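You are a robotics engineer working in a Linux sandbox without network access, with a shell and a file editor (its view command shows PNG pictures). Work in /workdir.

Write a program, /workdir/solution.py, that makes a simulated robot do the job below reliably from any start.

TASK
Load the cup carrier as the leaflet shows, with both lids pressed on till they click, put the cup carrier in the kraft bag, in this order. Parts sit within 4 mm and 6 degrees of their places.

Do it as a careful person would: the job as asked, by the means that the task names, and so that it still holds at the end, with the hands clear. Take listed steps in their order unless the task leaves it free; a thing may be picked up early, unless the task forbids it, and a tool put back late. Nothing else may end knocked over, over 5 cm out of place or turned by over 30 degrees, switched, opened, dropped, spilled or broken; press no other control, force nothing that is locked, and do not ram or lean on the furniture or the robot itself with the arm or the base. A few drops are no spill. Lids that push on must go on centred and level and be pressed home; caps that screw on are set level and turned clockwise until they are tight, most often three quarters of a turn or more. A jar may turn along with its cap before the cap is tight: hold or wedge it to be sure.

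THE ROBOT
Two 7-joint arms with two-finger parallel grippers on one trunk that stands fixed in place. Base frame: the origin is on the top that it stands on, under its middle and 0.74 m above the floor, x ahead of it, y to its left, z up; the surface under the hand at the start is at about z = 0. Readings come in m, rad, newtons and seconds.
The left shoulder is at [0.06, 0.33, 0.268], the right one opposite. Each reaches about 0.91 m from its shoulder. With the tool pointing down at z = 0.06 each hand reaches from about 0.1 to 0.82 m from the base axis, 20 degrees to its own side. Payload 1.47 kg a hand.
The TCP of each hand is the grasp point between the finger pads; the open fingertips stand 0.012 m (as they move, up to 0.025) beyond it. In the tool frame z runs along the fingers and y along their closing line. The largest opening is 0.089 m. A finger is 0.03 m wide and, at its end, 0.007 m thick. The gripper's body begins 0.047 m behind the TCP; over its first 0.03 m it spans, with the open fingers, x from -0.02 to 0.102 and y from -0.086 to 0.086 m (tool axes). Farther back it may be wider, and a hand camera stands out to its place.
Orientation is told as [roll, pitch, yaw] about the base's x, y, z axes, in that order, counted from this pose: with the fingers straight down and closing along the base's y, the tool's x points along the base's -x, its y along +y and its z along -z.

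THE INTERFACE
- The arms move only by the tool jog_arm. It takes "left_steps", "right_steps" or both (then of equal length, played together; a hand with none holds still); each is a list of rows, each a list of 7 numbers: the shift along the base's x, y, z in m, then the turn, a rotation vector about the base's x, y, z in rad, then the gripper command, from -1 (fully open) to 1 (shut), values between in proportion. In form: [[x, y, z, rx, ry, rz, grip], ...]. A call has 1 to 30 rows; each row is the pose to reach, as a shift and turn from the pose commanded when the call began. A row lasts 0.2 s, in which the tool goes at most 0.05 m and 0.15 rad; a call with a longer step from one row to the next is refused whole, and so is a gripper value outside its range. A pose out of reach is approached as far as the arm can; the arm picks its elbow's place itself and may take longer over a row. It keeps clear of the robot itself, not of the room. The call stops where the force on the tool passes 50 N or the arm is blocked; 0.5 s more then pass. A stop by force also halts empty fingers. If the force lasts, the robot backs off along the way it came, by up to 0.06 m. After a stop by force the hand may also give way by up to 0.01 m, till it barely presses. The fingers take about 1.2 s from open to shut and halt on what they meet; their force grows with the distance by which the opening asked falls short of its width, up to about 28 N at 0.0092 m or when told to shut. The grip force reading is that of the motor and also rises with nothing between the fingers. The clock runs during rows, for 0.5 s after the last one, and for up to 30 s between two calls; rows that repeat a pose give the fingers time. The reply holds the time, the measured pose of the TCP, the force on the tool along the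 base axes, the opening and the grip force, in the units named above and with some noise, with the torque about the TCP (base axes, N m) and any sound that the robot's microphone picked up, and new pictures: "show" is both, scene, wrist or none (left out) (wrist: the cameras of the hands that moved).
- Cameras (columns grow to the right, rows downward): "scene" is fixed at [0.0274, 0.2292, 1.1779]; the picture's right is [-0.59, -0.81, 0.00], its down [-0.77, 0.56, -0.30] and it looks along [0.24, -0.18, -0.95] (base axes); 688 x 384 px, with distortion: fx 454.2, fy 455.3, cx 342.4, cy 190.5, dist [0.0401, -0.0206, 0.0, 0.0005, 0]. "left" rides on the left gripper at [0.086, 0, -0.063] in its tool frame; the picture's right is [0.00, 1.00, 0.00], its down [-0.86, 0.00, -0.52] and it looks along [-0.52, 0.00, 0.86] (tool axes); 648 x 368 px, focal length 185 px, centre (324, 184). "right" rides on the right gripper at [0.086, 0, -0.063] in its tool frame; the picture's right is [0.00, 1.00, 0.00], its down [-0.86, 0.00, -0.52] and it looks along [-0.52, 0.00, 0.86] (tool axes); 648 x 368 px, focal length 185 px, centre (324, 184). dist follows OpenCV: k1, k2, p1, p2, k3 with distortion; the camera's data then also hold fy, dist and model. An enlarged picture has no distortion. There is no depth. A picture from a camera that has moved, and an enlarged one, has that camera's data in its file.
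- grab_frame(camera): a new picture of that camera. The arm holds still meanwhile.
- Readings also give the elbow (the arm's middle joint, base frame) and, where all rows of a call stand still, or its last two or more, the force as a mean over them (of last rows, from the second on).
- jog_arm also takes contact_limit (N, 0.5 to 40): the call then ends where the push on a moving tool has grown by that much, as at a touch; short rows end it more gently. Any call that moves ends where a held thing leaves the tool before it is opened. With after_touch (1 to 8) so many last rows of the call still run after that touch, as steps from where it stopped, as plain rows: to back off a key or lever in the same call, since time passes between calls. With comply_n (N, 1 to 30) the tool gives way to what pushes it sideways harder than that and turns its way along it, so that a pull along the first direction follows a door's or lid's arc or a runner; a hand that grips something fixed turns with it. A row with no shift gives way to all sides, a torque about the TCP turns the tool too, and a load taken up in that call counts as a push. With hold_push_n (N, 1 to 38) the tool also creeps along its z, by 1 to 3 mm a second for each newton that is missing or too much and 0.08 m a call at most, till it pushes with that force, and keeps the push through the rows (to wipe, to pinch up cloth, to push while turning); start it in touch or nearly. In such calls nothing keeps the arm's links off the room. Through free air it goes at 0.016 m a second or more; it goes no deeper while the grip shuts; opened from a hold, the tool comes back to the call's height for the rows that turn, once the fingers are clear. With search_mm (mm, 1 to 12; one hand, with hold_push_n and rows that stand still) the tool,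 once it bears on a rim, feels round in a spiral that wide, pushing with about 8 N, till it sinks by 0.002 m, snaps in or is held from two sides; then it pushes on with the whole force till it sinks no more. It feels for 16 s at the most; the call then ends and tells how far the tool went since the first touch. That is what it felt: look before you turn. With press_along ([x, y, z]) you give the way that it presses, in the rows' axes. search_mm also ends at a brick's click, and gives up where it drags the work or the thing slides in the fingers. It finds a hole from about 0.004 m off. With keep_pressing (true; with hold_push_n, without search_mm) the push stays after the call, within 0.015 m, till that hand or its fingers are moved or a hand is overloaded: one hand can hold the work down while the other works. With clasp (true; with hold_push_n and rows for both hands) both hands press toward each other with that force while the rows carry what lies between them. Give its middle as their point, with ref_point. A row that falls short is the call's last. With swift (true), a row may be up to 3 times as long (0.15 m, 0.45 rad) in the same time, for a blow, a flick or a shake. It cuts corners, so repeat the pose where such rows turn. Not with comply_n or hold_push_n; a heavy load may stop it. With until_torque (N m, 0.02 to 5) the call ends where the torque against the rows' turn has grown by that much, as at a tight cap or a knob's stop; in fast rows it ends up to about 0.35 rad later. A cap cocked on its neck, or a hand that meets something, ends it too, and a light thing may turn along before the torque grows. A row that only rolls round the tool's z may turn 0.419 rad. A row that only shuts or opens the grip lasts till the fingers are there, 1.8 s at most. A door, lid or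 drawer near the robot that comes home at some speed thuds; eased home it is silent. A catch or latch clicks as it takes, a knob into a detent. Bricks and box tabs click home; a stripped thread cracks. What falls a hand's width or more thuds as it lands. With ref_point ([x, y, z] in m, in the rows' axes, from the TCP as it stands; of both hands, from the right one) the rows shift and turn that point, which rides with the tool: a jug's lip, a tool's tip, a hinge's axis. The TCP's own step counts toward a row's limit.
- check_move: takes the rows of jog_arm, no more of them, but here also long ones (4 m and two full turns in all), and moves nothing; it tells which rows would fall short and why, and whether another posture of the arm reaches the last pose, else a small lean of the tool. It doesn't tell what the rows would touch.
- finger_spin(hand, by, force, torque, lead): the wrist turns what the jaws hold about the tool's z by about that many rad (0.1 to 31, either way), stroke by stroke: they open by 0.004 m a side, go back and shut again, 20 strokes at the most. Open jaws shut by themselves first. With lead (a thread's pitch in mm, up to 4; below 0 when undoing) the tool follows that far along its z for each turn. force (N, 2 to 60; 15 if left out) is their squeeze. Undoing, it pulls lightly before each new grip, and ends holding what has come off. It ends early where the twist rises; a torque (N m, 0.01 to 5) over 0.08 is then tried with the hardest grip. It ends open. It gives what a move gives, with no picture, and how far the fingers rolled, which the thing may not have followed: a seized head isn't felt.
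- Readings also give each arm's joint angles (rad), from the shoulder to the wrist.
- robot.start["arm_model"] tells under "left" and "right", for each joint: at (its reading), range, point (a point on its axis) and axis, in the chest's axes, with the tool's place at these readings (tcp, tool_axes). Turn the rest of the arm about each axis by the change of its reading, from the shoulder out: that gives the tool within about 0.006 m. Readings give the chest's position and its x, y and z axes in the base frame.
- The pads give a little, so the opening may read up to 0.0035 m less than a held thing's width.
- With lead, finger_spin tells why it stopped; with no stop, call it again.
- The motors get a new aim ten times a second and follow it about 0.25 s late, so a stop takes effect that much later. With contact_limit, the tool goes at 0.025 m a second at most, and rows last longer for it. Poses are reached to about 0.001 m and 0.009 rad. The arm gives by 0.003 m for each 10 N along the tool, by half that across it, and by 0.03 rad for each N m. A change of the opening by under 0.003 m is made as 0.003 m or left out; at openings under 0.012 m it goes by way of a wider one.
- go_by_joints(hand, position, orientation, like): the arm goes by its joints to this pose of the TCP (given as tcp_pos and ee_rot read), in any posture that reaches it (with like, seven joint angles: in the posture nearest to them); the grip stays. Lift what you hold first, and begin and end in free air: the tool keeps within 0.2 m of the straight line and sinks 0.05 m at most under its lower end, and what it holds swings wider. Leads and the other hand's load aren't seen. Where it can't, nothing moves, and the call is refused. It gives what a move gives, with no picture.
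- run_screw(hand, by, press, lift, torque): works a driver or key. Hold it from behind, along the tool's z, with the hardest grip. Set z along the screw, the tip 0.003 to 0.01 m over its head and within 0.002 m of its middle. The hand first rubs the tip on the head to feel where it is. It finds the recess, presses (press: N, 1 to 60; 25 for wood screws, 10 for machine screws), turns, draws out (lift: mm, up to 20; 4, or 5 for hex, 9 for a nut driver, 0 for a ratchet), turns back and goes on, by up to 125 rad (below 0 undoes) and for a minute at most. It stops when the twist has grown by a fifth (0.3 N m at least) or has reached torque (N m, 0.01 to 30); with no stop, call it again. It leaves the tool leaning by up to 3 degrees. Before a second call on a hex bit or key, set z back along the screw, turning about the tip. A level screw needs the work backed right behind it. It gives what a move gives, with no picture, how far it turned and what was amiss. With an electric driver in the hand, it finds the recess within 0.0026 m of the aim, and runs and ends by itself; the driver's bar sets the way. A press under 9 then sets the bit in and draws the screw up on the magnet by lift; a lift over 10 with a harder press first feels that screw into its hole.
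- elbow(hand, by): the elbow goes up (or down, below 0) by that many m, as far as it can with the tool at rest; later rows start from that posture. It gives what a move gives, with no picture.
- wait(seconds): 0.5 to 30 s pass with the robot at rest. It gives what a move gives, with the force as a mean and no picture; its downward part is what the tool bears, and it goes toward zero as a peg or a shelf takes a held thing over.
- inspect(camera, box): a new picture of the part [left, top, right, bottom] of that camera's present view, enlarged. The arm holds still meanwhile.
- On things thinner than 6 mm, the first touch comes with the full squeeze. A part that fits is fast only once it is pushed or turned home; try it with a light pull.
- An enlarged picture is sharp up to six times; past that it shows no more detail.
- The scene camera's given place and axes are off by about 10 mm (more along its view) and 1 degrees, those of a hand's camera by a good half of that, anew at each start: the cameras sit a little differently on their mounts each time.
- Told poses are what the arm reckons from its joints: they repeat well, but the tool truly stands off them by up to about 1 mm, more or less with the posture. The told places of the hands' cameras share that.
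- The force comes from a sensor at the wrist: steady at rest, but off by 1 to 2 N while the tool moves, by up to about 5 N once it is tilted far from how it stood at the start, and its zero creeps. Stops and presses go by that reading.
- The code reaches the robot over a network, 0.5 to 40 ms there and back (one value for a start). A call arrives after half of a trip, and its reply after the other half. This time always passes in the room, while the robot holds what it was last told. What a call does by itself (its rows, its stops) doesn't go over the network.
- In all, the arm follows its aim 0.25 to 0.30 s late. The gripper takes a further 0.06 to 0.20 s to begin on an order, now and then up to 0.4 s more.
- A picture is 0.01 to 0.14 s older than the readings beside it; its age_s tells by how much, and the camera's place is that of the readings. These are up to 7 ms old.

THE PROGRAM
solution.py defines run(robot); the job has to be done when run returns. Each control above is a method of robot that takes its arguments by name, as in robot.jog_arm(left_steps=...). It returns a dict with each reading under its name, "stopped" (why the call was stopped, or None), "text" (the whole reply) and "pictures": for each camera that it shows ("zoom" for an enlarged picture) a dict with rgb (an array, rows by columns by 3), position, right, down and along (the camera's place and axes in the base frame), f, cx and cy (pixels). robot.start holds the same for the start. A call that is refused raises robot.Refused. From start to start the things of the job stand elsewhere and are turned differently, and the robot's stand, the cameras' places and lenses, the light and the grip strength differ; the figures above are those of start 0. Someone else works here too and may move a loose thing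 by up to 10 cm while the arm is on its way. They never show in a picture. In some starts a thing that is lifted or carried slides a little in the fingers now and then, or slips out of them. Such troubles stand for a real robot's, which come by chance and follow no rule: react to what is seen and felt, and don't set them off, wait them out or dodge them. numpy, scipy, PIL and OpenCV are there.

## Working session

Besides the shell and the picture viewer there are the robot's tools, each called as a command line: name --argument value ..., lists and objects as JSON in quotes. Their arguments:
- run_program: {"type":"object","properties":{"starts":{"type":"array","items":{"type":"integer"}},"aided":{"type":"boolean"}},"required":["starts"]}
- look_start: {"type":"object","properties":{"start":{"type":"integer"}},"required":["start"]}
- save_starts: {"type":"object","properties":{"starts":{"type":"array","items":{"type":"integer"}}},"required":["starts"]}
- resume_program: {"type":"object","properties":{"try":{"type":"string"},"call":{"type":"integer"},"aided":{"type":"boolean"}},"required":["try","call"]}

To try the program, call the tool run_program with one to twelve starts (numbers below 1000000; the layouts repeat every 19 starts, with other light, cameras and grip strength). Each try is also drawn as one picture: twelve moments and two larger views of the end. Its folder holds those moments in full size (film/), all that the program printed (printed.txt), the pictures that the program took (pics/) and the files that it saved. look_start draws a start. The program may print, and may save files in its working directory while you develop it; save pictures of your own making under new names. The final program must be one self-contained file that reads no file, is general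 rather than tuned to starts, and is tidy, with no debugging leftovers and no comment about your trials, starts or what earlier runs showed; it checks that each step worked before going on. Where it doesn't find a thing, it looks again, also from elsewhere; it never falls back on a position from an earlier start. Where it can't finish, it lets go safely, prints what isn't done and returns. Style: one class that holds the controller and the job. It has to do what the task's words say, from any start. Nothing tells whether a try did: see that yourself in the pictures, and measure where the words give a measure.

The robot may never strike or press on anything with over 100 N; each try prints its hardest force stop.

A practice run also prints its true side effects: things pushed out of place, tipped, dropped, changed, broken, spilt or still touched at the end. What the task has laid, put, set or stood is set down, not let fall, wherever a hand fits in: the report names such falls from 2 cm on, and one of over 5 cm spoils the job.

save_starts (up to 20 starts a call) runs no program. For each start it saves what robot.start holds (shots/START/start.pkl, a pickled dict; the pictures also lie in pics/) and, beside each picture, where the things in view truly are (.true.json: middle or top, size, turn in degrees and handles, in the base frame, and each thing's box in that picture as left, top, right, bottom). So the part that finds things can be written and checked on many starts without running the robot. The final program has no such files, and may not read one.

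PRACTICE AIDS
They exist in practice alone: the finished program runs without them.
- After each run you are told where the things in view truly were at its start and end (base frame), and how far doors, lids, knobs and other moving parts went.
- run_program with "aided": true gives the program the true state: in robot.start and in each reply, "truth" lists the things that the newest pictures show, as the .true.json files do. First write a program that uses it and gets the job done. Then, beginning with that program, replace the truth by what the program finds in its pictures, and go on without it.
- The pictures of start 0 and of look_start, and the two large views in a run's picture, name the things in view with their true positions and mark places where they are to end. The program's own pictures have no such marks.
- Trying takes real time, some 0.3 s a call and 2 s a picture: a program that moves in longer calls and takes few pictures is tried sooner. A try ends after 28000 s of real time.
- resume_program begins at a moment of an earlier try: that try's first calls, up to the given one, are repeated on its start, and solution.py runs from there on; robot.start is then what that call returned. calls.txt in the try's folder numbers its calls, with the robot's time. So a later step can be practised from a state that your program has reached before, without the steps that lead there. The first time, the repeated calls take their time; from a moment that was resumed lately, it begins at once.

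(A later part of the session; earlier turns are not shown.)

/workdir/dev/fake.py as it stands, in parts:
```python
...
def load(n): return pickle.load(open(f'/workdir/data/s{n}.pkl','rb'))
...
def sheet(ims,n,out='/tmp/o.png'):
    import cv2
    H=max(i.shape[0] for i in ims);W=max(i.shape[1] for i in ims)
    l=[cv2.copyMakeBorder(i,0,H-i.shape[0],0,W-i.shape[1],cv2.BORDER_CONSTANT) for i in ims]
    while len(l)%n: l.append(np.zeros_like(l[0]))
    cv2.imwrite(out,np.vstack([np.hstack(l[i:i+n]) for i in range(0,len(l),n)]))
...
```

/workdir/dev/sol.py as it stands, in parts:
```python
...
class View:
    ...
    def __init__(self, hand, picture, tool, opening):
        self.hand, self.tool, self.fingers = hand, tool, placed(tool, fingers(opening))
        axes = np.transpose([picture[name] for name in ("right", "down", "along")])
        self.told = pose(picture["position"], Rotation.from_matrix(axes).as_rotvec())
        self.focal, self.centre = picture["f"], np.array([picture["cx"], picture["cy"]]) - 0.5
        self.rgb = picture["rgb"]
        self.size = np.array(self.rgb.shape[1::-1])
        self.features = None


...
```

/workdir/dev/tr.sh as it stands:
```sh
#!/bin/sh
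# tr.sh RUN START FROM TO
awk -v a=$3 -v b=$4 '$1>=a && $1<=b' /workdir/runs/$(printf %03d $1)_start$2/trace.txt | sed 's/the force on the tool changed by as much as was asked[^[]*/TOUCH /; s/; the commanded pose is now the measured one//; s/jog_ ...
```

```bash
cd /workdir; dev/tr.sh 35 26 401 500 | cut -c1-150; ls runs/035_start26/pics | tr '\n' ' '; cat > /tmp/t10.py <<'E'
import sys,glob; sys.path.insert(0,'dev')
from fake import *
import cv2,json
d=sys.argv[1]; ims=[]
P=sorted(glob.glob(d+'/pics/*_scene.png')); 
for p in P[-9:]:
    im=cv2.imread(p); j=json.load(open(p[:-3]+'json')); c=np.array([0.255,float(sys.argv[2]),0.15])-j['position']
    u,v=int(j['cx']+j['f']*(c@j['right'])/(c@j['along'])),int(j['cy']+j['f']*(c@j['down'])/(c@j['along']))
    im=cv2.copyMakeBorder(im,110,110,110,110,cv2.BORDER_CONSTANT)[v:v+220,u:u+220]
    im=(255*(cv2.resize(im,None,fx=1.9,fy=1.9,interpolation=cv2.INTER_CUBIC)/255.)**0.6).astype(np.uint8); cv2.putText(im,p.split('/')[-1],(4,14),0,0.5,(0,255,255),1); ims.append(im)
sheet(ims,3)
E
python3 /tmp/t10.py runs/035_start26 -0.21
```

```text
 401     0   snap#0 advance carrier
 401     0 TAKE carrier right lean 0 margins 1.00 1.00 [212.4  48.3  -0. ] -> bag
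 411   509    fit#2 zoom carrier q 0.64 n 100 d [ 0.2  0.  -0.4] [-0.   0.   0.1] err [ 0.6  0.1 -0.9] tilt 0.0/0
 415   513    fit#4 zoom carrier q 0.60 n 81 d [-0.3 -0.2  0. ] [ 0.   0.  -0.2] err [ 0.6 -0.1 -0.5] tilt 0.0/0
 420   518    fit#5 HELD carrier q 0.58 d [ 1.8  0.2 -0.1] [ 0.1 -0.8 -0.1] err [ 0.2  0.4 -0.2] tilt 0.8/0
 421   521 PUT carrier bag width 0.0059
 429   546    fit#7 HELD carrier q 0.69 d [ 1.7  0.  -0.3] [ 0.  -0.6  0. ] err [ 1.4 -0.2  1.2] tilt 1.5/0
 433   549    fit#9 HELD carrier q 0.69 d [0.  0.  0.2] [0.  0.1 0. ] err [1.6 0.3 0.8] tilt 0.1/1
 434   557    stop row 30 (right hand): TOUCH [] [ 279.9 -210.4  180.2] [0.6, 0.0, -5.5] 0.0059
 439   562    fit#11 zoom carrier q 0.60 n 107 d [ 2.  -0.8  0. ] [0.  0.  0.5] err [0.4 0.4 0.5] tilt 0.0/0
 439   562   done [14.  -0.8  1. ] lean 0.0
 439   562   snap#1 straighten
 444   568    fit#12 multi straw q 0.69 err [0.9 0.4 1.5] tilt 0.2/0
 444   568 STRAIGHTEN True 5 calls
 444   568   snap#2 straighten
 449   575    fit#13 multi straw q 0.60 err [1.8 0.3 0.8] tilt 4.0/5
 449   575 STRAIGHTEN False 5 calls
 449   575   snap#3 straighten
 454   581    fit#14 multi straw q 0.90 err [1.  0.4 0.9] tilt 4.7/5
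 459   591 STRAIGHTEN False 10 calls
 459   591   snap#4 straighten
 464   596    fit#15 multi straw q 0.80 err [0.1 0.9 0.9] tilt 0.8/0
 464   596 STRAIGHTEN True 5 calls
442_zoom.json 442_zoom.png 447_scene.json 447_scene.png 453_right.json 453_right.png 454_zoom.json 454_zoom.png 457_right.json 457_right.png 458_zoom.json 458_zoom.png 462_right.json 462_right.png 463_zoom.json 463_zoom.png 465_scene.json 465_scene.png 470_scene.json 470_scene.png 472_scene.json 472_scene.png 474_right.json 474_right.png 475_zoom.json 475_zoom.png 477_scene.json 477_scene.png 479_right.json 479_right.png 480_zoom.json 480_zoom.png 482_scene.json 482_scene.png 486_right.json 486_right.png 487_zoom.json 487_zoom.png 488_scene.json 488_scene.png 492_right.json 492_right.png 493_zoom.json 493_zoom.png 494_scene.json 494_scene.png 498_right.json 498_right.png 499_zoom.json 499_zoom.png 500_scene.json 500_scene.png 504_right.json 504_right.png 505_zoom.json 505_zoom.png 511_scene.json 511_scene.png 515_right.json 515_right.png 516_zoom.json 516_zoom.png 519_scene.json 519_scene.png 
```

View /tmp/o.png

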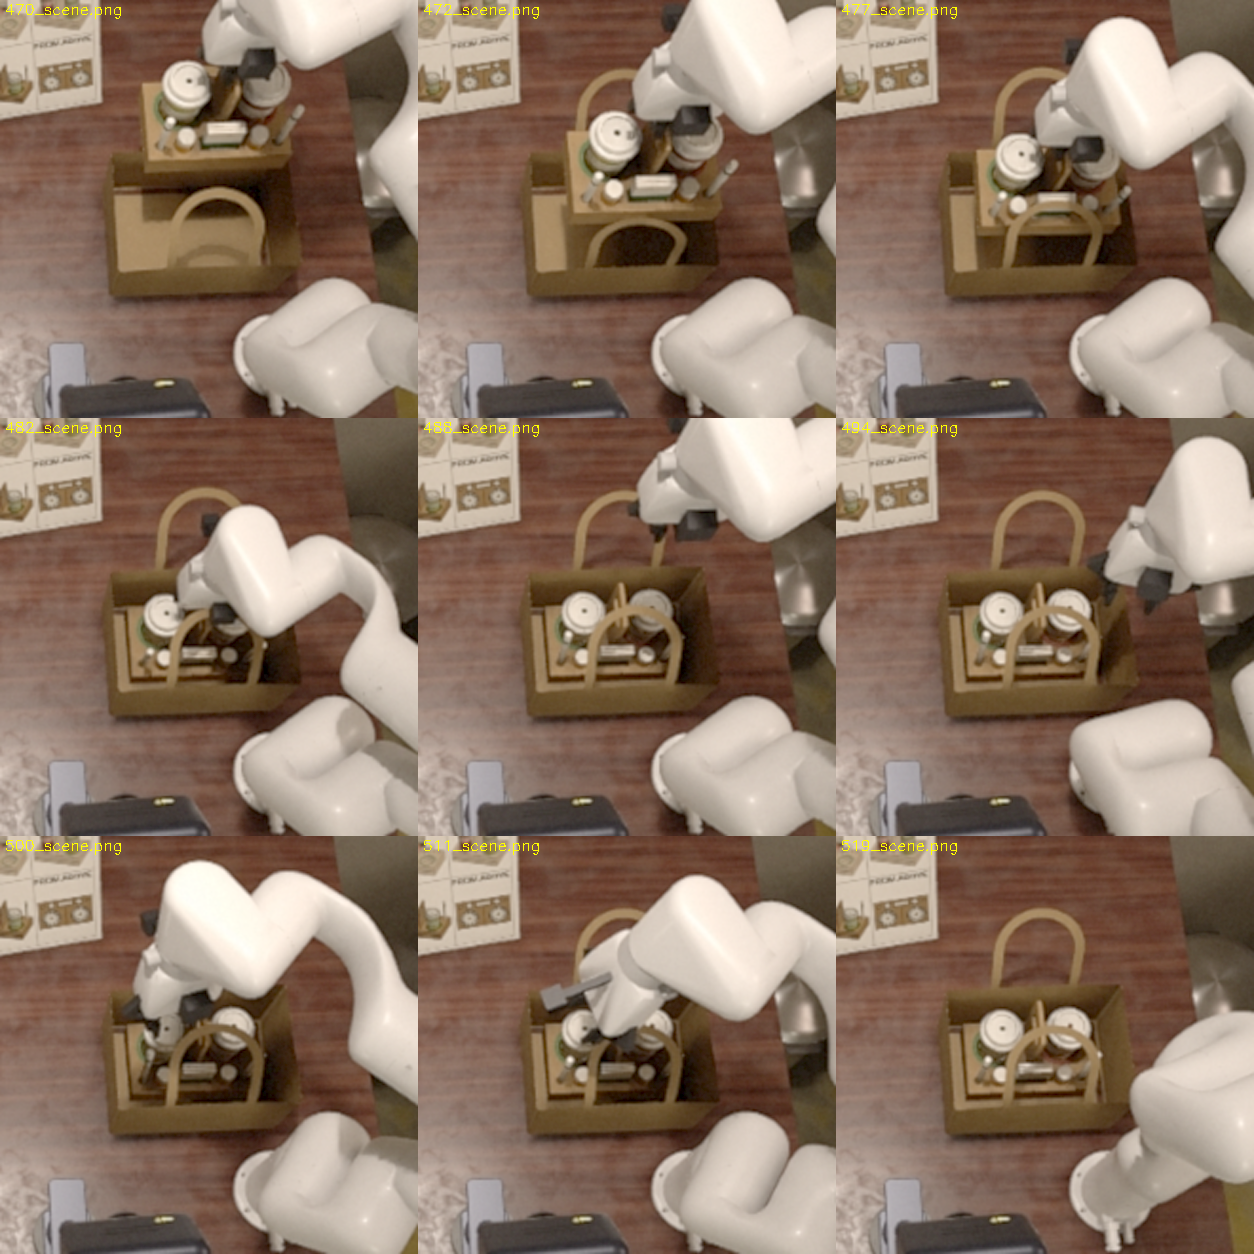

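```bash
cd /workdir && ls && wc -l src/*.py && cat build.sh && cat src/00_head.py src/10_things.py
```

```text
build.sh
cams.py
data
dev
ov.py
pics
runs
shots
solution.py
src
start0
  181 src/00_head.py
   86 src/10_things.py
  135 src/12_edges.py
   97 src/15_class.py
   97 src/20_kin.py
  136 src/30_motion.py
  174 src/40_plan.py
  203 src/50_see.py
  169 src/60_find.py
  258 src/70_job.py
 1536 total
#!/bin/sh
# usage: build.sh [extra files]  -> solution.py
cd /workdir; cat src/[0-9]*.py > dev/sol.py; cat dev/sol.py "$@" > solution.py
"""Load the cup carrier as the leaflet shows, then put it in the kraft bag.

The hand cameras are calibrated on the scene, every thing is found by its edges, and each part is
measured again before it is gripped, in the fingers and over its place. One arm works at a time
while the other is parked behind the table. Lengths are in m, angles in rad, poses are 4 x 4
matrices, and the frame of a thing has its origin under the middle of its foot.
"""
import heapq
from collections import Counter
from contextlib import contextmanager
from itertools import combinations, islice, product
from types import SimpleNamespace

import cv2
import numpy as np
from scipy.ndimage import gaussian_filter1d, maximum_filter
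from scipy.optimize import least_squares
from scipy.spatial import Delaunay
from scipy.spatial.distance import cdist
from scipy.spatial.transform import Rotation

X, Y, Z = np.eye(3)
DOWN = np.diag([-1.0, 1.0, -1.0, 1.0])
SIDE = {"left": 1, "right": -1}
OTHER = {"left": "right", "right": "left"}
OPEN = 0.089
RELEASE = 0.011
GIVE = 0.0006


# ---------------------------------------------------------------------------------- geometry

def pose(shift=(0, 0, 0), turn=(0, 0, 0)):
    """The pose made of a shift and a rotation vector."""
    matrix = np.eye(4)
    matrix[:3, :3] = Rotation.from_rotvec(np.array(turn, float)).as_matrix()
    matrix[:3, 3] = shift
    return matrix


def moved(frame, points):
    return points @ frame[:3, :3].T + frame[:3, 3]


def turn_between(start, end):
    """The rotation vector, in base axes, that takes one pose's axes to another's."""
    return Rotation.from_matrix(end[..., :3, :3] @ np.swapaxes(start[..., :3, :3], -1, -2)).as_rotvec()


def lean(frame):
    return np.arccos(np.clip(frame[..., 2, 2], -1, 1))


def about(point, turn):
    """The turn about a point, as a pose."""
    return pose(point, turn) @ pose(-np.array(point))


def steadied(frame, pivot):
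    """A frame with a slight lean taken out by a turn about one of its own points."""
    if lean(frame) > 0.15:
        return frame
    return pose(moved(frame, pivot), Z * np.arctan2(frame[1, 0] - frame[0, 1], frame[0, 0] + frame[1, 1])) @ pose(-pivot)


def unit(vectors):
    return vectors / np.maximum(np.linalg.norm(vectors, axis=-1, keepdims=True), 1e-12)


def block(x, y, z, corner=0.0):
    """A solid spanning these ranges, its upright edges rounded: (pose, half sizes, corner radius)."""
    spans = np.array([x, y, z], float)
    return pose(spans.mean(1)), np.abs(spans[:, 1] - spans[:, 0]) / 2, corner


def post(radius, low, high, x=0.0):
    return block((x - radius, x + radius), (-radius, radius), (low, high), radius)


def placed(frame, solids):
    return [(frame @ at, half, corner) for at, half, corner in solids]


def distance(points, solids):
    """Signed distance from points to the nearest of the solids."""
    nearest = np.full(points.shape[:-1], 1.0)
    for at, half, corner in solids:
        x, y, z = np.moveaxis(np.abs((points - at[:3, 3]) @ at[:3, :3]) - half + [corner, corner, 0], -1, 0)
        side = np.hypot(np.maximum(x, 0), np.maximum(y, 0)) + np.minimum(np.maximum(x, y), 0) - corner
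        gap = np.hypot(np.maximum(side, 0), np.maximum(z, 0)) + np.minimum(np.maximum(side, z), 0)
        nearest = np.minimum(nearest, gap)
    return nearest


def hidden(points, eye, solids, grown):
    """Which points the solids, grown by so much, hide from the eye."""
    result = np.zeros(len(points), bool)
    for at, half, corner in solids:
        start, half = (eye - at[:3, 3]) @ at[:3, :3], np.maximum(half + grown, 3e-4)
        ray = (points - eye) @ at[:3, :3] + 1e-12
        cuts = np.sort([(half - start) / ray, (-half - start) / ray], 0)
        enter, leave = np.maximum(cuts[0].max(1), 0), np.minimum(cuts[1].min(1), 1)
        if corner and abs(corner + grown - half[0]) < 1e-6:
            nearest = np.clip(-ray[:, :2] @ start[:2] / (ray[:, :2] ** 2).sum(1), enter, leave)
            leave[np.hypot(*(start + nearest[:, None] * ray)[:, :2].T) > half[0]] = -1
        result |= enter < leave
    return result


def skin(solids, spacing):
    """Points spread over the surfaces of solids."""
    clouds = []
    for at, half, corner in solids:
        grid = np.stack(np.meshgrid(*[np.linspace(-h, h, int(2 * h / spacing) + 2) for h in half]), -1).reshape(-1, 3)
        grid = grid[(np.abs(grid) > half - 1e-9).any(1)]
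        core = np.clip(grid[:, :2], corner - half[:2], half[:2] - corner)
        out = grid[:, :2] - core
        grid[:, :2] = core + unit(out) * np.minimum(np.linalg.norm(out, axis=1, keepdims=True), corner)
        clouds.append(moved(at, grid))
    return np.vstack(clouds)


def beads(start, end, radius):
    """Spheres (x, y, z, radius) that fill a capsule."""
    count = int(np.linalg.norm(np.subtract(end, start)) / (0.8 * radius)) + 2
    return np.c_[np.linspace(start, end, count), np.full(count, radius)]


# ---------------------------------------------------------------------------------- the robot's shape

# Capsules of the left arm with all joints at zero, from its shoulder: (joints before it, from, to, radius).
LINKS = (
    (0, (0, 0, -0.25), (0, 0, -0.11), 0.052),
    (0, (0, 0, -0.21), (0, 0, -0.2), 0.069),
    (0, (-0.05, 0, -0.245), (-0.09, 0, -0.245), 0.025),
    (1, (0, 0, -0.11), (0, 0, 0), 0.049),
    (2, (0, -0.066, 0), (0, -0.066, 0.1), 0.05),
    (2, (0, -0.03, 0.1), (0, 0, 0.11), 0.048),
    (2, (0, 0, 0.14), (0, 0, 0.2), 0.047),
    (3, (0, 0, 0.23), (0.0525, -0.025, 0.293), 0.047),
    (4, (0.0525, 0.02, 0.293), (0.0525, 0.068, 0.293), 0.046),
    (4, (0.03, 0.068, 0.32), (-0.025, 0.06, 0.38), 0.044),
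    (4, (-0.025, 0, 0.38), (-0.025, 0, 0.47), 0.041),
    (5, (-0.025, 0.02, 0.5), (-0.025, 0.065, 0.56), 0.036),
    (5, (-0.025, 0.065, 0.59), (-0.025, 0.06, 0.635), 0.04),
    (6, (-0.025, 0, 0.635), (-0.101, 0, 0.64), 0.044),
    (6, (-0.101, 0, 0.67), (-0.101, 0, 0.72), 0.04),
)
MAST = np.vstack([beads((0, 0, 0.1), (-0.19, 0, 0.77), 0.027), beads((-0.13, 0, 0.09), (0.04, 0, 0.09), 0.037),
                  beads((-0.01, 0, 0.02), (-0.01, 0, 0.04), 0.056), beads((-0.13, -0.04, 0.8), (-0.13, 0.04, 0.8), 0.07)])
HAND_BODY = [block((-0.026, 0.035), (-0.053, 0.053), (-0.083, -0.047), 0.012),
             block((-0.038, 0.038), (-0.053, 0.053), (-0.175, -0.083), 0.025),
             block((-0.058, -0.03), (-0.016, 0.016), (-0.125, -0.08)), post(0.039, -0.25, -0.175)]
HAND_CAMERA = [block((0.072, 0.112), (-0.017, 0.017), (-0.102, -0.06)),
               block((0.035, 0.08), (-0.008, 0.008), (-0.13, -0.088))]
HAND_SKIN = skin(HAND_BODY + HAND_CAMERA, 0.012)


def fingertip(opening):
    """How far the fingertips stand beyond the TCP."""
    return np.sqrt(0.0547 ** 2 - (opening / 2 - 0.0095) ** 2) - 0.03


def fingers(opening):
    tip, pad = fingertip(opening), opening / 2
    steps = ((0.016, 0.007, tip, tip - 0.008), (0.016, 0.0145, tip - 0.008, tip - 0.046),
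             (0.014, 0.028, tip - 0.046, tip - 0.058), (0.014, 0.052 - 0.09 * opening, tip - 0.058, -0.085))
    return [block((-wide, wide), (side * pad, side * (pad + thick)), (front, back))
            for side in (1, -1) for wide, thick, front, back in steps]


def hand_beads(opening):
    """A coarse cover of the hand by spheres, in the tool frame."""
    tip, pad = fingertip(opening), opening / 2
    parts = [beads((-0.04, 0, -0.1), (0.093, 0, -0.082), 0.024)]
    for side in (1, -1):
        parts += [beads((0.004, side * 0.02, -0.075), (0, side * 0.014, -0.14), 0.037),
                  beads((0, side * (pad + 0.004), tip - 0.014), (0, side * (pad + 0.006), tip - 0.045), 0.016),
                  beads((0, side * (pad + 0.018), tip - 0.06), (0, side * (pad + 0.03), -0.065), 0.017)]
    return np.vstack(parts)

# ---------------------------------------------------------------------------------- the things

BOARD = pose((0, -0.0965, 0.0095), X * 1.005)
SOLIDS = {
    "vial": [post(0.011, 0, 0.07)],
    "napkin": [block((-0.025, 0.025), (-0.007, 0.007), (0, 0.09))],
    "cup": [post(0.024, 0, 0.04), post(0.027, 0.04, 0.085), post(0.03, 0.085, 0.115)],
    "lid": [post(0.0325, 0, 0.008), post(0.026, 0.008, 0.02)],
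    "straw": [post(0.005, 0, 0.15)],
    "stand": [block((-0.095, 0.095), (-0.0275, 0.0275), (0, 0.04))],
    "carrier": [block((-0.097, 0.097), (-0.057, 0.057), (0, 0.05)), block((-0.003, 0.003), (-0.049, 0.021), (0.05, 0.177))],
    "bag": [block((side * 0.088, side * 0.095), (-0.137, 0.137), (0, 0.16)) for side in (1, -1)]
           + [block((-0.095, 0.095), (side * 0.128, side * 0.137), (0, 0.16)) for side in (1, -1)],
    "leaflet": placed(BOARD, [block((-0.21, 0.21), (0, 0.297), (-0.16, 0))]),
}
BAG_HANDLES = block((-0.095, 0.19), (-0.065, 0.065), (0.15, 0.27))
WALL = block((-2, 2), (0.08, 1), (-1, 2))
# Until the wall has been seen, the arms stay inside the nearest places where it could stand.
UNSEEN = [solid for side in (1, 0, -1) for solid in placed(pose((0.06, 0.33 * side, 0), Z * side * np.pi / 4),
                                                           [block((0.31 if side else 0.62, 1), (-2, 2), (-1, 2))])]
TABLE = block((-2, 2), (-2, 2), (-1, 0))
SKINS = {kind: skin(solids, 0.02) for kind, solids in SOLIDS.items()}
BEADS = {"vial": beads(Z * 0.008, Z * 0.06, 0.013), "straw": beads(Z * 0.006, Z * 0.145, 0.008),
         "cup": beads(Z * 0.02, Z * 0.09, 0.032), "lid": beads(Z * 0.01, Z * 0.011, 0.033),
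         "napkin": np.vstack([beads((x, 0, 0.01), (x, 0, 0.08), 0.016) for x in (-0.014, 0.014)]),
         "carrier": np.vstack([beads((-0.075, y, z), (0.075, y, z), 0.027) for y in (-0.034, 0.034) for z in (0.025, 0.075, 0.125)])}
ROUND = np.array([pose(turn=Z * yaw) for yaw in np.radians(np.arange(0, 360, 15))])
SPINS = dict.fromkeys(("napkin", "carrier"), ROUND[::12])
# The lengths of the things that look the same from both ends.
REVERSIBLE = {"napkin": 0.09, "straw": 0.15}


def holds(point, depth, width, spread, cost, turns=ROUND[:1], tilts=(0, 0.15, 0.3, 0.45, 0.6)):
    """Upright and leaning ways to pinch a thing at a point, the fingers ending so far below it."""
    ways = []
    for turn, tilt in product(turns, np.union1d(tilts, np.negative(tilts))):
        aside = np.clip(0.02 * tilt, -0.008, 0.008)
        bite = (depth - (0.016 - abs(aside)) * np.sin(abs(tilt))) / np.cos(tilt)
        tool = pose(point) @ turn @ pose(turn=Y * tilt) @ DOWN @ pose((aside, 0, bite - fingertip(width)))
        ways.append(SimpleNamespace(tool=tool, point=np.array(point), width=width, spread=spread, cost=cost * abs(tilt)))
    return sorted(ways, key=lambda way: way.cost)


def side_holds(kind, heights, depth, width, spread, turn=ROUND[0]):
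    """Ways to pinch a thing that lies on its side."""
    turns = turn @ pose(turn=Y * np.pi / 2) @ ROUND[::12]
    ways = [way for height in heights for way in holds(Z * height, depth, width, spread, 0.2, turns, (0, 0.25, 0.5, 0.7, 0.9))
            if distance(moved(way.tool, HAND_SKIN), SOLIDS[kind]).min() > 0.004]
    return sorted(ways, key=lambda way: way.cost)


HOLDS = {
    "vial": holds((0, 0, 0.061), 0.009, 0.022, 0.042, 0.5),
    "napkin": holds((0, 0, 0.083), 0.007, 0.05, 0.064, 0.9, ROUND[6:7], (0, 0.3, 0.6, 0.72, 0.84))
              + holds((0, 0, 0.079), 0.009, 0.014, 0.034, 0.9),
    "cup": holds((0, 0, 0.107), 0.011, 0.059, 0.082, 1),
    "lid": holds((0, 0, 0.015), 0.0052, 0.052, 0.074, 1.3),
    "straw": holds((0, 0, 0.139), 0.009, 0.01, 0.044, 0.7),
    "carrier": holds((0, -0.014, 0.165), 0.011, 0.006, 0.022, 1, ROUND[6::12]),
}
SIDE_HOLDS = {
    "vial": side_holds("vial", (0.055, 0.035), 0.009, 0.022, 0.038) + side_holds("vial", (0.06, 0.012), 0.004, 0.022, 0.034),
    "napkin": side_holds("napkin", (0.07, 0.045), 0.0058, 0.05, 0.064, ROUND[6]),
    "cup": [way for height, width in ((0.075, 0.055), (0.098, 0.058), (0.045, 0.051))
            for way in side_holds("cup", (height,), 0.01, width, width + 0.017)],
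    "straw": side_holds("straw", (0.125, 0.1, 0.07), 0.004, 0.01, 0.024),
}
PUSHES = holds((0, 0, 0.012), 0.009, 0, 0, 1, tilts=(0, 0.45, 0.8))


def headroom(kind, frame):
    """How far a thing has to rise from this frame to pass over all others."""
    return (0.22 if kind == "lid" else 0.19) - moved(frame, SKINS[kind])[:, 2].min()


# The leaflet: the order of the parts and their seats in the carrier, the red cup's first.
ORDER = ("vial", "napkin", "cup", "lid", "straw", "carrier")
SEATS = {"vial": [(0.049, 0.036, 0.012), (-0.049, 0.036, 0.012)], "napkin": [(0, 0.036, 0.012)],
         "cup": [(-0.0515, -0.0175, 0.012), (0.0515, -0.0175, 0.012)], "straw": [(0.08, 0.036, 0.012), (-0.08, 0.036, 0.012)]}
APPROACH = {"vial": 0.046, "napkin": 0.046, "cup": 0.05, "lid": 0.03, "straw": 0.046, "carrier": 0.17}
# The carrier comes down between the bag's handles and eases aside the one that leans over the opening.
BAG_ENTRY = np.array([(0.075, 0, 0.29), (0.075, 0, 0.235), (-0.01, 0, 0.265), (0, 0, 0.17), (0, 0, 0.08), (0, 0, 0)])
STOCK = [("napkin", (0.05, 0, 0.005)), ("straw", (-0.025, 0, 0.005)), ("straw", (-0.075, 0, 0.005))]
COUNTS = {"leaflet": 1, "bag": 1, "carrier": 1, "stand": 1, "cup": 2, "lid": 2, "vial": 2}
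SPOTS = {"right": [(0.3, -0.28), (0.26, -0.06), (0.3, -0.5), (0.42, -0.1), (0.1, -0.58)],
         "left": [(0.26, 0.06), (0.3, 0.28), (0.25, 0.52), (0.08, 0.58), (0.42, 0.2)]}
```

```bash
cd /workdir && cat src/12_edges.py src/15_class.py src/20_kin.py
```

```text
# ---------------------------------------------------------------------------------- their edges

# An edge point has a place, a tangent, a direction in which its mix of colours (tone) rises, a
# direction from which it can be seen (none for the flank of a round body) and a weight for the
# opposite contrast, which an outline can have. Round things are drawn with their x toward the eye.
EDGE = np.dtype([(name, float, 3) for name in ("point", "tangent", "rise", "facing", "tone")] + [("flip", float)])
WHITE, KRAFT, AMBER = np.array([0, 0.4, 0.6]), np.array([0.4, 0.6, 0]), np.array([0, 1.5, -1.5])
RED = np.array([1, -1, 0])


def edge(point, tangent, rise, facing, tone, flip):
    edges = np.zeros(len(point), EDGE)
    for name, value in zip(EDGE.names, (point, tangent, rise, facing, tone, flip)):
        edges[name] = value
    return edges


def ring(radius, height, tone, centre=(0, 0), side=0, flip=0.0):
    """A level circle with more of the tone inside or above it: all of it, its near (1) or its far side (-1)."""
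    angles = np.linspace(-1.3, 1.3, int(8 + radius * 400)) if side else np.arange(0, 1, 1 / int(12 + radius * 800)) * 2 * np.pi
    out = np.c_[np.cos(angles), np.sin(angles), 0 * angles] * (side or 1)
    return edge(radius * out + (*centre, height), np.cross(Z, out), Z if side > 0 else -out, out if side > 0 else Z, tone, flip)


def ends(top, foot, height, top_tone, foot_tone):
    """What a round body with these radii shows of its two ends once it lies on its side."""
    upper, lower = ring(top, height, -top_tone, side=1, flip=0.4), ring(foot, 0, foot_tone, side=-1, flip=0.4)
    upper["facing"], lower["facing"] = unit(upper["facing"] - 2 * Z), -Z
    return np.concatenate([upper, lower])


def flanks(low, high, tone, flip=0.5):
    """Both outlines of a round body between two (radius, height) pairs."""
    radius, height = np.linspace(low, high, int(3 + (high[1] - low[1]) * 200))[1:-1].T
    slope = (high[0] - low[0]) / (high[1] - low[1])
    return np.concatenate([edge(np.c_[0 * radius, side * radius, height], (0, side * slope, 1), -side * Y, 0, tone, flip) for side in (1, -1)])


def line(start, end, rise, facing, tone, flip=0.0, trim=0.003):
    along = unit(np.subtract(end, start))
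    count = int(2 + 55 * np.linalg.norm(np.subtract(end, start)) ** 0.75)
    return edge(np.linspace(start + trim * along, end - trim * along, count), along, rise, facing, tone, flip)


def square(x, y, height, tone, centre=(0, 0), facing=(0, 1), flip=0.0, trim=0.003):
    """A level rectangle with more of the tone inside, seen from a mix of (outside, above)."""
    corners = np.array([(x, y, 0), (-x, y, 0), (-x, -y, 0), (x, -y, 0), (x, y, 0)]) + (*centre, height)
    return np.concatenate([line(start, end, -out, facing[0] * out + facing[1] * Z, tone, flip, trim)
                           for start, end, out in zip(corners, corners[1:], (Y, -X, -Y, X))])


def uprights(x, y, low, high, tone, centre=(0, 0), flip=0.5):
    """The upright edges of a thin slab that lies along x, as seen on each of its two faces."""
    return np.concatenate([line(np.add((end * x, face * y, low), (*centre, 0)), np.add((end * x, face * y, high), (*centre, 0)),
                                -end * X, face * Y, tone, flip) for end in (1, -1) for face in (1, -1)])


def turned(frame, edges):
    edges = edges.copy()
    edges["point"] = moved(frame, edges["point"])
    for name in ("tangent", "rise", "facing"):
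        edges[name] = edges[name] @ frame[:3, :3].T
    return edges


# The first list of each kind holds the edges that the search looks for, the second those that only sharpen the fit.
CURVES = {
    "vial": ([ring(0.0113, 0.069, WHITE, flip=0.4)],
             [ring(0.0113, 0.0557, WHITE - AMBER, side=1), flanks((0.0113, 0.056), (0.0113, 0.069), WHITE),
              flanks((0.0108, 0), (0.0108, 0.056), AMBER, 0.2), ring(0.0108, 0.0013, AMBER, side=1, flip=0.2),
              ends(0.0113, 0.0108, 0.069, WHITE, AMBER)]),
    "cup": ([ring(0.0303, 0.115, WHITE, flip=0.4), ring(0.0252, 0.115, -WHITE), ring(0.0224, 0.115, WHITE), ring(0.0079, 0.115, -WHITE)],
            [ring(0.0285, 0.102, WHITE, side=1), ring(0.0277, 0.0866, -WHITE, side=1), ring(0.0263, 0.0594, WHITE, side=1),
             flanks((0.0263, 0.06), (0.0277, 0.086), WHITE), flanks((0.0225, 0), (0.0256, 0.058), -WHITE),
             ends(0.0303, 0.0225, 0.115, WHITE, -WHITE)]),
    "lid": ([ring(0.0322, 0.0057, WHITE, flip=0.3), ring(0.0038, 0.015, -WHITE, flip=0.4)],
            [ring(0.0322, 0, WHITE, side=1, flip=0.5), ring(0.0249, 0.0197, WHITE, flip=0.5), ring(0.0208, 0.0197, -WHITE, flip=0.5)]),
    "straw": ([ring(0.0043, 0.15, WHITE, flip=0.4)],
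              [ring(0.005, band + side * 0.0039, side * WHITE, side=1) for band in (0.0239, 0.1261) for side in (1, -1)]
              + [flanks((0.005, low), (0.005, high), WHITE) for low, high in ((0, 0.02), (0.028, 0.122), (0.13, 0.15))]
              + [ring(0.0045, 0.001, WHITE, side=1, flip=0.4), ends(0.0045, 0.0045, 0.15, WHITE, WHITE)]),
    "napkin": ([square(0.025, 0.007, 0.0894, WHITE, flip=0.4, trim=0.002)],
               [square(0.025, 0.007, 0.0565, WHITE, facing=(1, 0)), square(0.025, 0.007, 0.0335, -WHITE, facing=(1, 0)),
                square(0.025, 0.007, 0, WHITE, facing=(1, 0), flip=0.4), uprights(0.025, 0.007, 0.056, 0.09, WHITE),
                uprights(0.025, 0.007, 0, 0.0335, WHITE)]),
    "stand": ([square(0.095, 0.0275, 0.0393, KRAFT, trim=0.008)], [square(0.095, 0.0275, 0.0005, AMBER, facing=(1, 0), trim=0.008)]),
    "carrier": ([square(0.097, 0.057, 0.0494, KRAFT), square(0.027, 0.009, 0.0494, -KRAFT, (0, 0.036))]
                + [ring(radius, 0.0494, -KRAFT, (side * x, y)) for side in (1, -1)
                   for x, y, radius in ((0.049, 0.036, 0.0119), (0.08, 0.036, 0.0061), (0.0515, -0.0175, 0.0265))],
                [ring(0.0335, 0.0504, -side * RED, (side * 0.0515, -0.0175)) for side in (1, -1)]
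                + [line((x, -0.049, 0.177), (x, 0.021, 0.177), -np.sign(x) * X, Z, KRAFT, 0.4, 0.01) for x in (0.003, -0.003)]),
    "bag": ([square(0.079, 0.118, 0.0005, AMBER / 2 + KRAFT / 2)], [square(0.0905, 0.132, 0.16, 3 * KRAFT, flip=1)]),
    "leaflet": ([turned(BOARD, square(0.21, 0.1485, 0, WHITE, (0, 0.1485), trim=0.006))], []),
}
EDGES = {kind: np.concatenate(first + second) for kind, (first, second) in CURVES.items()}


def facing_edges(kind, eye):
    """The edges of a thing that face an eye, both in its own frame."""
    edges, far = EDGES[kind].copy(), np.hypot(*eye[:2]) + 1e-9
    if kind in ("vial", "cup", "lid", "straw"):
        flank = ~edges["facing"].any(1)
        points, tangents = edges["point"][flank], edges["tangent"][flank]
        sine = (points[:, 1] + tangents[:, 1] * (eye[2] - points[:, 2])) / far
        edges["point"][flank, :2] = points[:, 1:2] * np.c_[sine, np.sqrt(np.maximum(1 - sine ** 2, 0))]
        edges["facing"][flank] = (np.abs(sine) < 0.8)[:, None] * unit(X + Z * eye[2] / far)
        edges = turned(pose(turn=Z * np.arctan2(eye[1], eye[0])), edges)
    sight = unit(eye - edges["point"])
    return edges[((sight * edges["facing"]).sum(1) > 0.1) & (np.abs((sight * edges["tangent"]).sum(1)) < 0.97)]


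def rests(kind, leans, heights=(0,)):
    """Frames of a thing that leans so much, its middle over the origin and its lowest point at one of the heights."""
    frames = []
    for angle, height in product(leans, heights):
        points = moved(pose(turn=X * angle), EDGES[kind]["point"])
        frames.append(pose((0, -(points[:, 1].min() + points[:, 1].max()) / 2, height - points[:, 2].min()), X * angle))
    return frames


# How a thing that has fallen may have come to rest, other than standing on the table: (flat, propped up).
SHELVES = (0.04, 0.05)
FALLEN = {kind: (rests(kind, [np.pi / 2], (0, *SHELVES)) + [pose(Z * height) for height in SHELVES],
                 rests(kind, (0.4, 0.7, 1, 1.3, 1.85, 2.15))) for kind in ("vial", "napkin", "straw")}
FALLEN["cup"] = rests("cup", [1.503]), rests("cup", (0.6, 0.9, 1.2))
FALLEN["lid"] = [pose(Z * height) for height in SHELVES], rests("lid", (0.3, 0.6))

# How freely a fit may shift a thing along x, y and z and turn it about them; in the fingers, those of the tool.
STANDING = np.array([0.005, 0.005, 1e-6, 1e-6, 1e-6, 0.05])
NEARBY = np.array([0.005, 0.005, 0.002, 1e-6, 1e-6, 0.05])
SEATED = np.array([0.002, 0.002, 0.001, 0.025, 0.025, 0.01])
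PROPPED = np.array([0.005, 0.005, 0.005, 0.1, 0.1, 0.05])
GRIPPED = np.array([0.0015, 0.00015, 0.0015, 0.002, 0.03, 0.002])
SURE = 0.3
class Thing:
    """Something on the table, or seated in another thing, its base."""

    def __init__(self, kind, place, base=None, colour=None):
        self.kind, self.place, self.base, self.colour = kind, place, base, colour

    @property
    def frame(self):
        return self.base.frame @ self.place if self.base else self.place

    @frame.setter
    def frame(self, frame):
        self.place = np.linalg.inv(self.base.frame) @ frame if self.base else frame

    @property
    def socketed(self):
        """Whether it sits in a hole or on a rim, where it can lean a little."""
        return bool(self.base) and self.kind != "carrier"

    @property
    def entry(self):
        """The shifts, in base axes, by which it has to come into its place; None where that is straight down."""
        return BAG_ENTRY @ self.base.frame[:3, :3].T if self.base and self.base.kind == "bag" else None

    @contextmanager
    def imagined(self, frame):
        """Take it to be in another frame for the time being."""
        before = self.base, self.place
        self.base, self.place = None, frame
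        yield
        self.base, self.place = before

    def rests_on(self, other):
        """Whether it is the other thing or goes along with it."""
        return self is other or bool(self.base and self.base.rests_on(other))


class View:
    """A picture from a hand's camera, with the hand as it stood."""

    def __init__(self, hand, picture, tool, opening):
        self.hand, self.tool, self.fingers = hand, tool, placed(tool, fingers(opening))
        axes = np.transpose([picture[name] for name in ("right", "down", "along")])
        self.told = pose(picture["position"], Rotation.from_matrix(axes).as_rotvec())
        self.focal, self.centre = picture["f"], np.array([picture["cx"], picture["cy"]]) - 0.5
        self.rgb = picture["rgb"]
        self.size = np.array(self.rgb.shape[1::-1])
        self.features = None


class Missing(Exception):
    """The things given are not seen where they were."""


class Unfinished(Exception):
    """The job cannot go on."""


class Packer:
    """Drives the two arms and does the job with them."""

    def __init__(self, robot):
        self.robot, self.reply = robot, robot.start
        self.arms = {hand: self.build_arm(hand) for hand in SIDE}
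        for hand, arm in self.arms.items():
            arm.stops = np.array([self.folded(hand, bearing, *spot) for bearing in np.arange(-1.6, 2.9, 0.4)
                                  for spot in ((0.15, 0.58), (0.3, 0.45), (0.48, 0.45))])
            arm.other = self.folded(OTHER[hand], 2.8, 0.35, 0.5)
        self.working = "left"
        self.opening = dict.fromkeys(SIDE, OPEN)
        self.mounts = {hand: np.zeros(6) for hand in SIDE}
        self.things = []
        self.held = self.way = None
        self.hover = 0.3
        self.ground = None
        self.clicked = False
        self.vouched, self.failures = [], []

    # ------------------------------------------------------------------------------ readings

    def call(self, control, **arguments):
        self.reply = getattr(self.robot, control)(**arguments)
        self.clicked |= "snap" in self.reply["text"]

    def all(self, kind):
        return [thing for thing in self.things if thing.kind == kind]

    def holds(self, kind):
        return bool(self.held) and self.held.kind == kind

    def joints(self, hand):
        return np.array(self.reply[hand + "_joint angles"])

    def tool(self, hand):
        turn = Rotation.from_euler("xyz", self.reply[hand + "_ee_rot"]).as_rotvec()
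        return pose(self.reply[hand + "_tcp_pos"], turn) @ DOWN


    # ------------------------------------------------------------------------------ kinematics

    def build_arm(self, hand):
        """The arm's joints, tool and cover of spheres with all joints at zero, in the base frame."""
        model = self.robot.start["arm_model"][hand]
        chest = pose(self.reply["chest position"])
        chest[:3, :3] = np.transpose(self.reply["chest axes"])
        tool = pose(model["tcp"])
        tool[:3, :3] = Rotation.from_matrix(np.transpose(model["tool_axes"])).as_matrix()
        low, high = np.transpose(model["range"])
        arm = SimpleNamespace(points=moved(chest, np.array(model["point"])), tool=chest @ tool, low=low, high=high,
                              axes=unit(np.array(model["axis"]) @ chest[:3, :3].T))
        frames = self.link_frames(arm, -np.array([model["at"]]))[0]
        arm.points = np.array([moved(frame, point) for frame, point in zip(frames, arm.points)])
        arm.axes = np.einsum("nij,nj->ni", frames[:7, :3, :3], arm.axes)
        arm.tool = frames[7] @ arm.tool
        arm.shoulder = arm.points[1]
        covers = [beads(start, end, radius) for _, start, end, radius in LINKS]
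        arm.beads = np.vstack(covers) * [1, SIDE[hand], 1, 1] + np.r_[arm.shoulder, 0]
        arm.links = np.repeat([link[0] for link in LINKS], [len(cover) for cover in covers])
        return arm

    @staticmethod
    def link_frames(arm, postures):
        """For each posture, how the base and the seven links have moved from the zero posture."""
        frames = [np.tile(np.eye(4), (len(postures), 1, 1))]
        for point, axis, angles in zip(arm.points, arm.axes, postures.T):
            cross = np.cross(np.eye(3), axis)
            joint = frames[0].copy()
            joint[:, :3, :3] += np.sin(angles)[:, None, None] * cross + (1 - np.cos(angles))[:, None, None] * (cross @ cross)
            joint[:, :3, 3] = point - joint[:, :3, :3] @ point
            frames.append(frames[-1] @ joint)
        return np.stack(frames, 1)

    def tool_at(self, hand, postures):
        return self.link_frames(self.arms[hand], np.atleast_2d(postures))[:, 7] @ self.arms[hand].tool

    def solve(self, hand, tools, seeds, rounds=45):
        """Postures near the seeds that reach the tool poses, and which of them do."""
        arm, postures = self.arms[hand], np.array(seeds, float)
        for _ in range(rounds):
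            frames = self.link_frames(arm, postures)
            reached = frames[:, 7] @ arm.tool
            axes = np.einsum("nkij,kj->nki", frames[:, :7, :3, :3], arm.axes)
            points = np.einsum("nkij,kj->nki", frames[:, :7, :3, :3], arm.points) + frames[:, :7, :3, 3]
            error = np.c_[tools[..., :3, 3] - reached[:, :3, 3], 0.3 * turn_between(reached, tools)]
            effect = np.concatenate([np.cross(axes, reached[:, None, :3, 3] - points), 0.3 * axes], 2)
            normal = np.swapaxes(effect, 1, 2) @ effect + 1e-4 * np.eye(6)
            step = (effect @ np.linalg.solve(normal, error[..., None]))[..., 0]
            step /= np.maximum(1, np.abs(step).max(1, keepdims=True) / 0.3)
            postures = np.clip(postures + step, arm.low + 0.05, arm.high - 0.05)
        return postures, np.linalg.norm(error, axis=1) < 5e-4

    def plain_posture(self, hand, tool):
        """The elbow-up posture for a tool pose, or None."""
        offset = tool[:3, 3] - self.arms[hand].shoulder
        bearing = -SIDE[hand] * np.arctan2(offset[1], offset[0])
        postures, good = self.solve(hand, tool, [[bearing, 0, 0, 1.6, 0, 1.6, roll] for roll in (-2, 0, 2)])
        return min(postures[good], key=lambda q: abs(q[2]) + abs(q[4]), default=None)

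    def folded(self, hand, bearing, reach, height, roll=0.0):
        """A posture with the tool upright, so far from the shoulder on a bearing counted outward."""
        arm = self.arms[hand]
        tool = pose(arm.shoulder * [1, 1, 0] + [reach, 0, height], Z * np.pi) @ DOWN
        posture = self.solve(hand, tool, [[0, 0, 0, 1.6, 0, 1.6, 0]])[0][0]
        return posture + [-bearing, 0, 0, 0, 0, 0, roll]

    # ------------------------------------------------------------------------------ clearance

    def spheres(self, hand, postures, opening, load=None):
        """Centres for each posture, radii and link numbers of the spheres that cover an arm and its load."""
        arm = self.arms[hand]
        extra = hand_beads(opening) if load is None else np.vstack([hand_beads(opening), load])
        cover = np.vstack([arm.beads, np.c_[moved(arm.tool, extra[:, :3]), extra[:, 3]]])
        links = np.r_[arm.links, np.full(len(extra), 7)]
        frames = self.link_frames(arm, np.atleast_2d(postures))
        centres = np.concatenate([cover[links == k, :3] @ np.swapaxes(frames[:, k, :3, :3], 1, 2) + frames[:, k, None, :3, 3]
                                  for k in range(8)], 1)
        return centres, cover[:, 3], links

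    def robot_gap(self, hand, postures, opening, load=None, other=None):
        """For each posture, the least gap between the arm and the rest of the robot."""
        centres, radii, links = self.spheres(hand, postures, opening, load)
        far, far_radii, _ = self.spheres(OTHER[hand], self.joints(OTHER[hand]) if other is None else other, OPEN)
        fixed = np.vstack([MAST, np.c_[far[0], far_radii]])
        moving = links > 1
        apart = links[moving, None] - links >= np.where(links[moving, None] == 7, 3, 4)
        reach = radii[moving, None] + np.r_[np.where(links < 5, radii, -1), fixed[:, 3]]
        reach[:, :len(links)][~apart] = -1
        return np.array([(cdist(own[moving], np.vstack([own, fixed[:, :3]])) - reach).min() for own in centres])

    def room_gap(self, hand, postures, opening, solids, load=None, first_link=3, last_link=7):
        """For each posture, the least gap between these links of the arm and the solids."""
        centres, radii, links = self.spheres(hand, postures, opening, load)
        chosen = (links >= first_link) & (links <= last_link)
        return (distance(centres[:, chosen], solids) - radii[chosen]).min(1)
```

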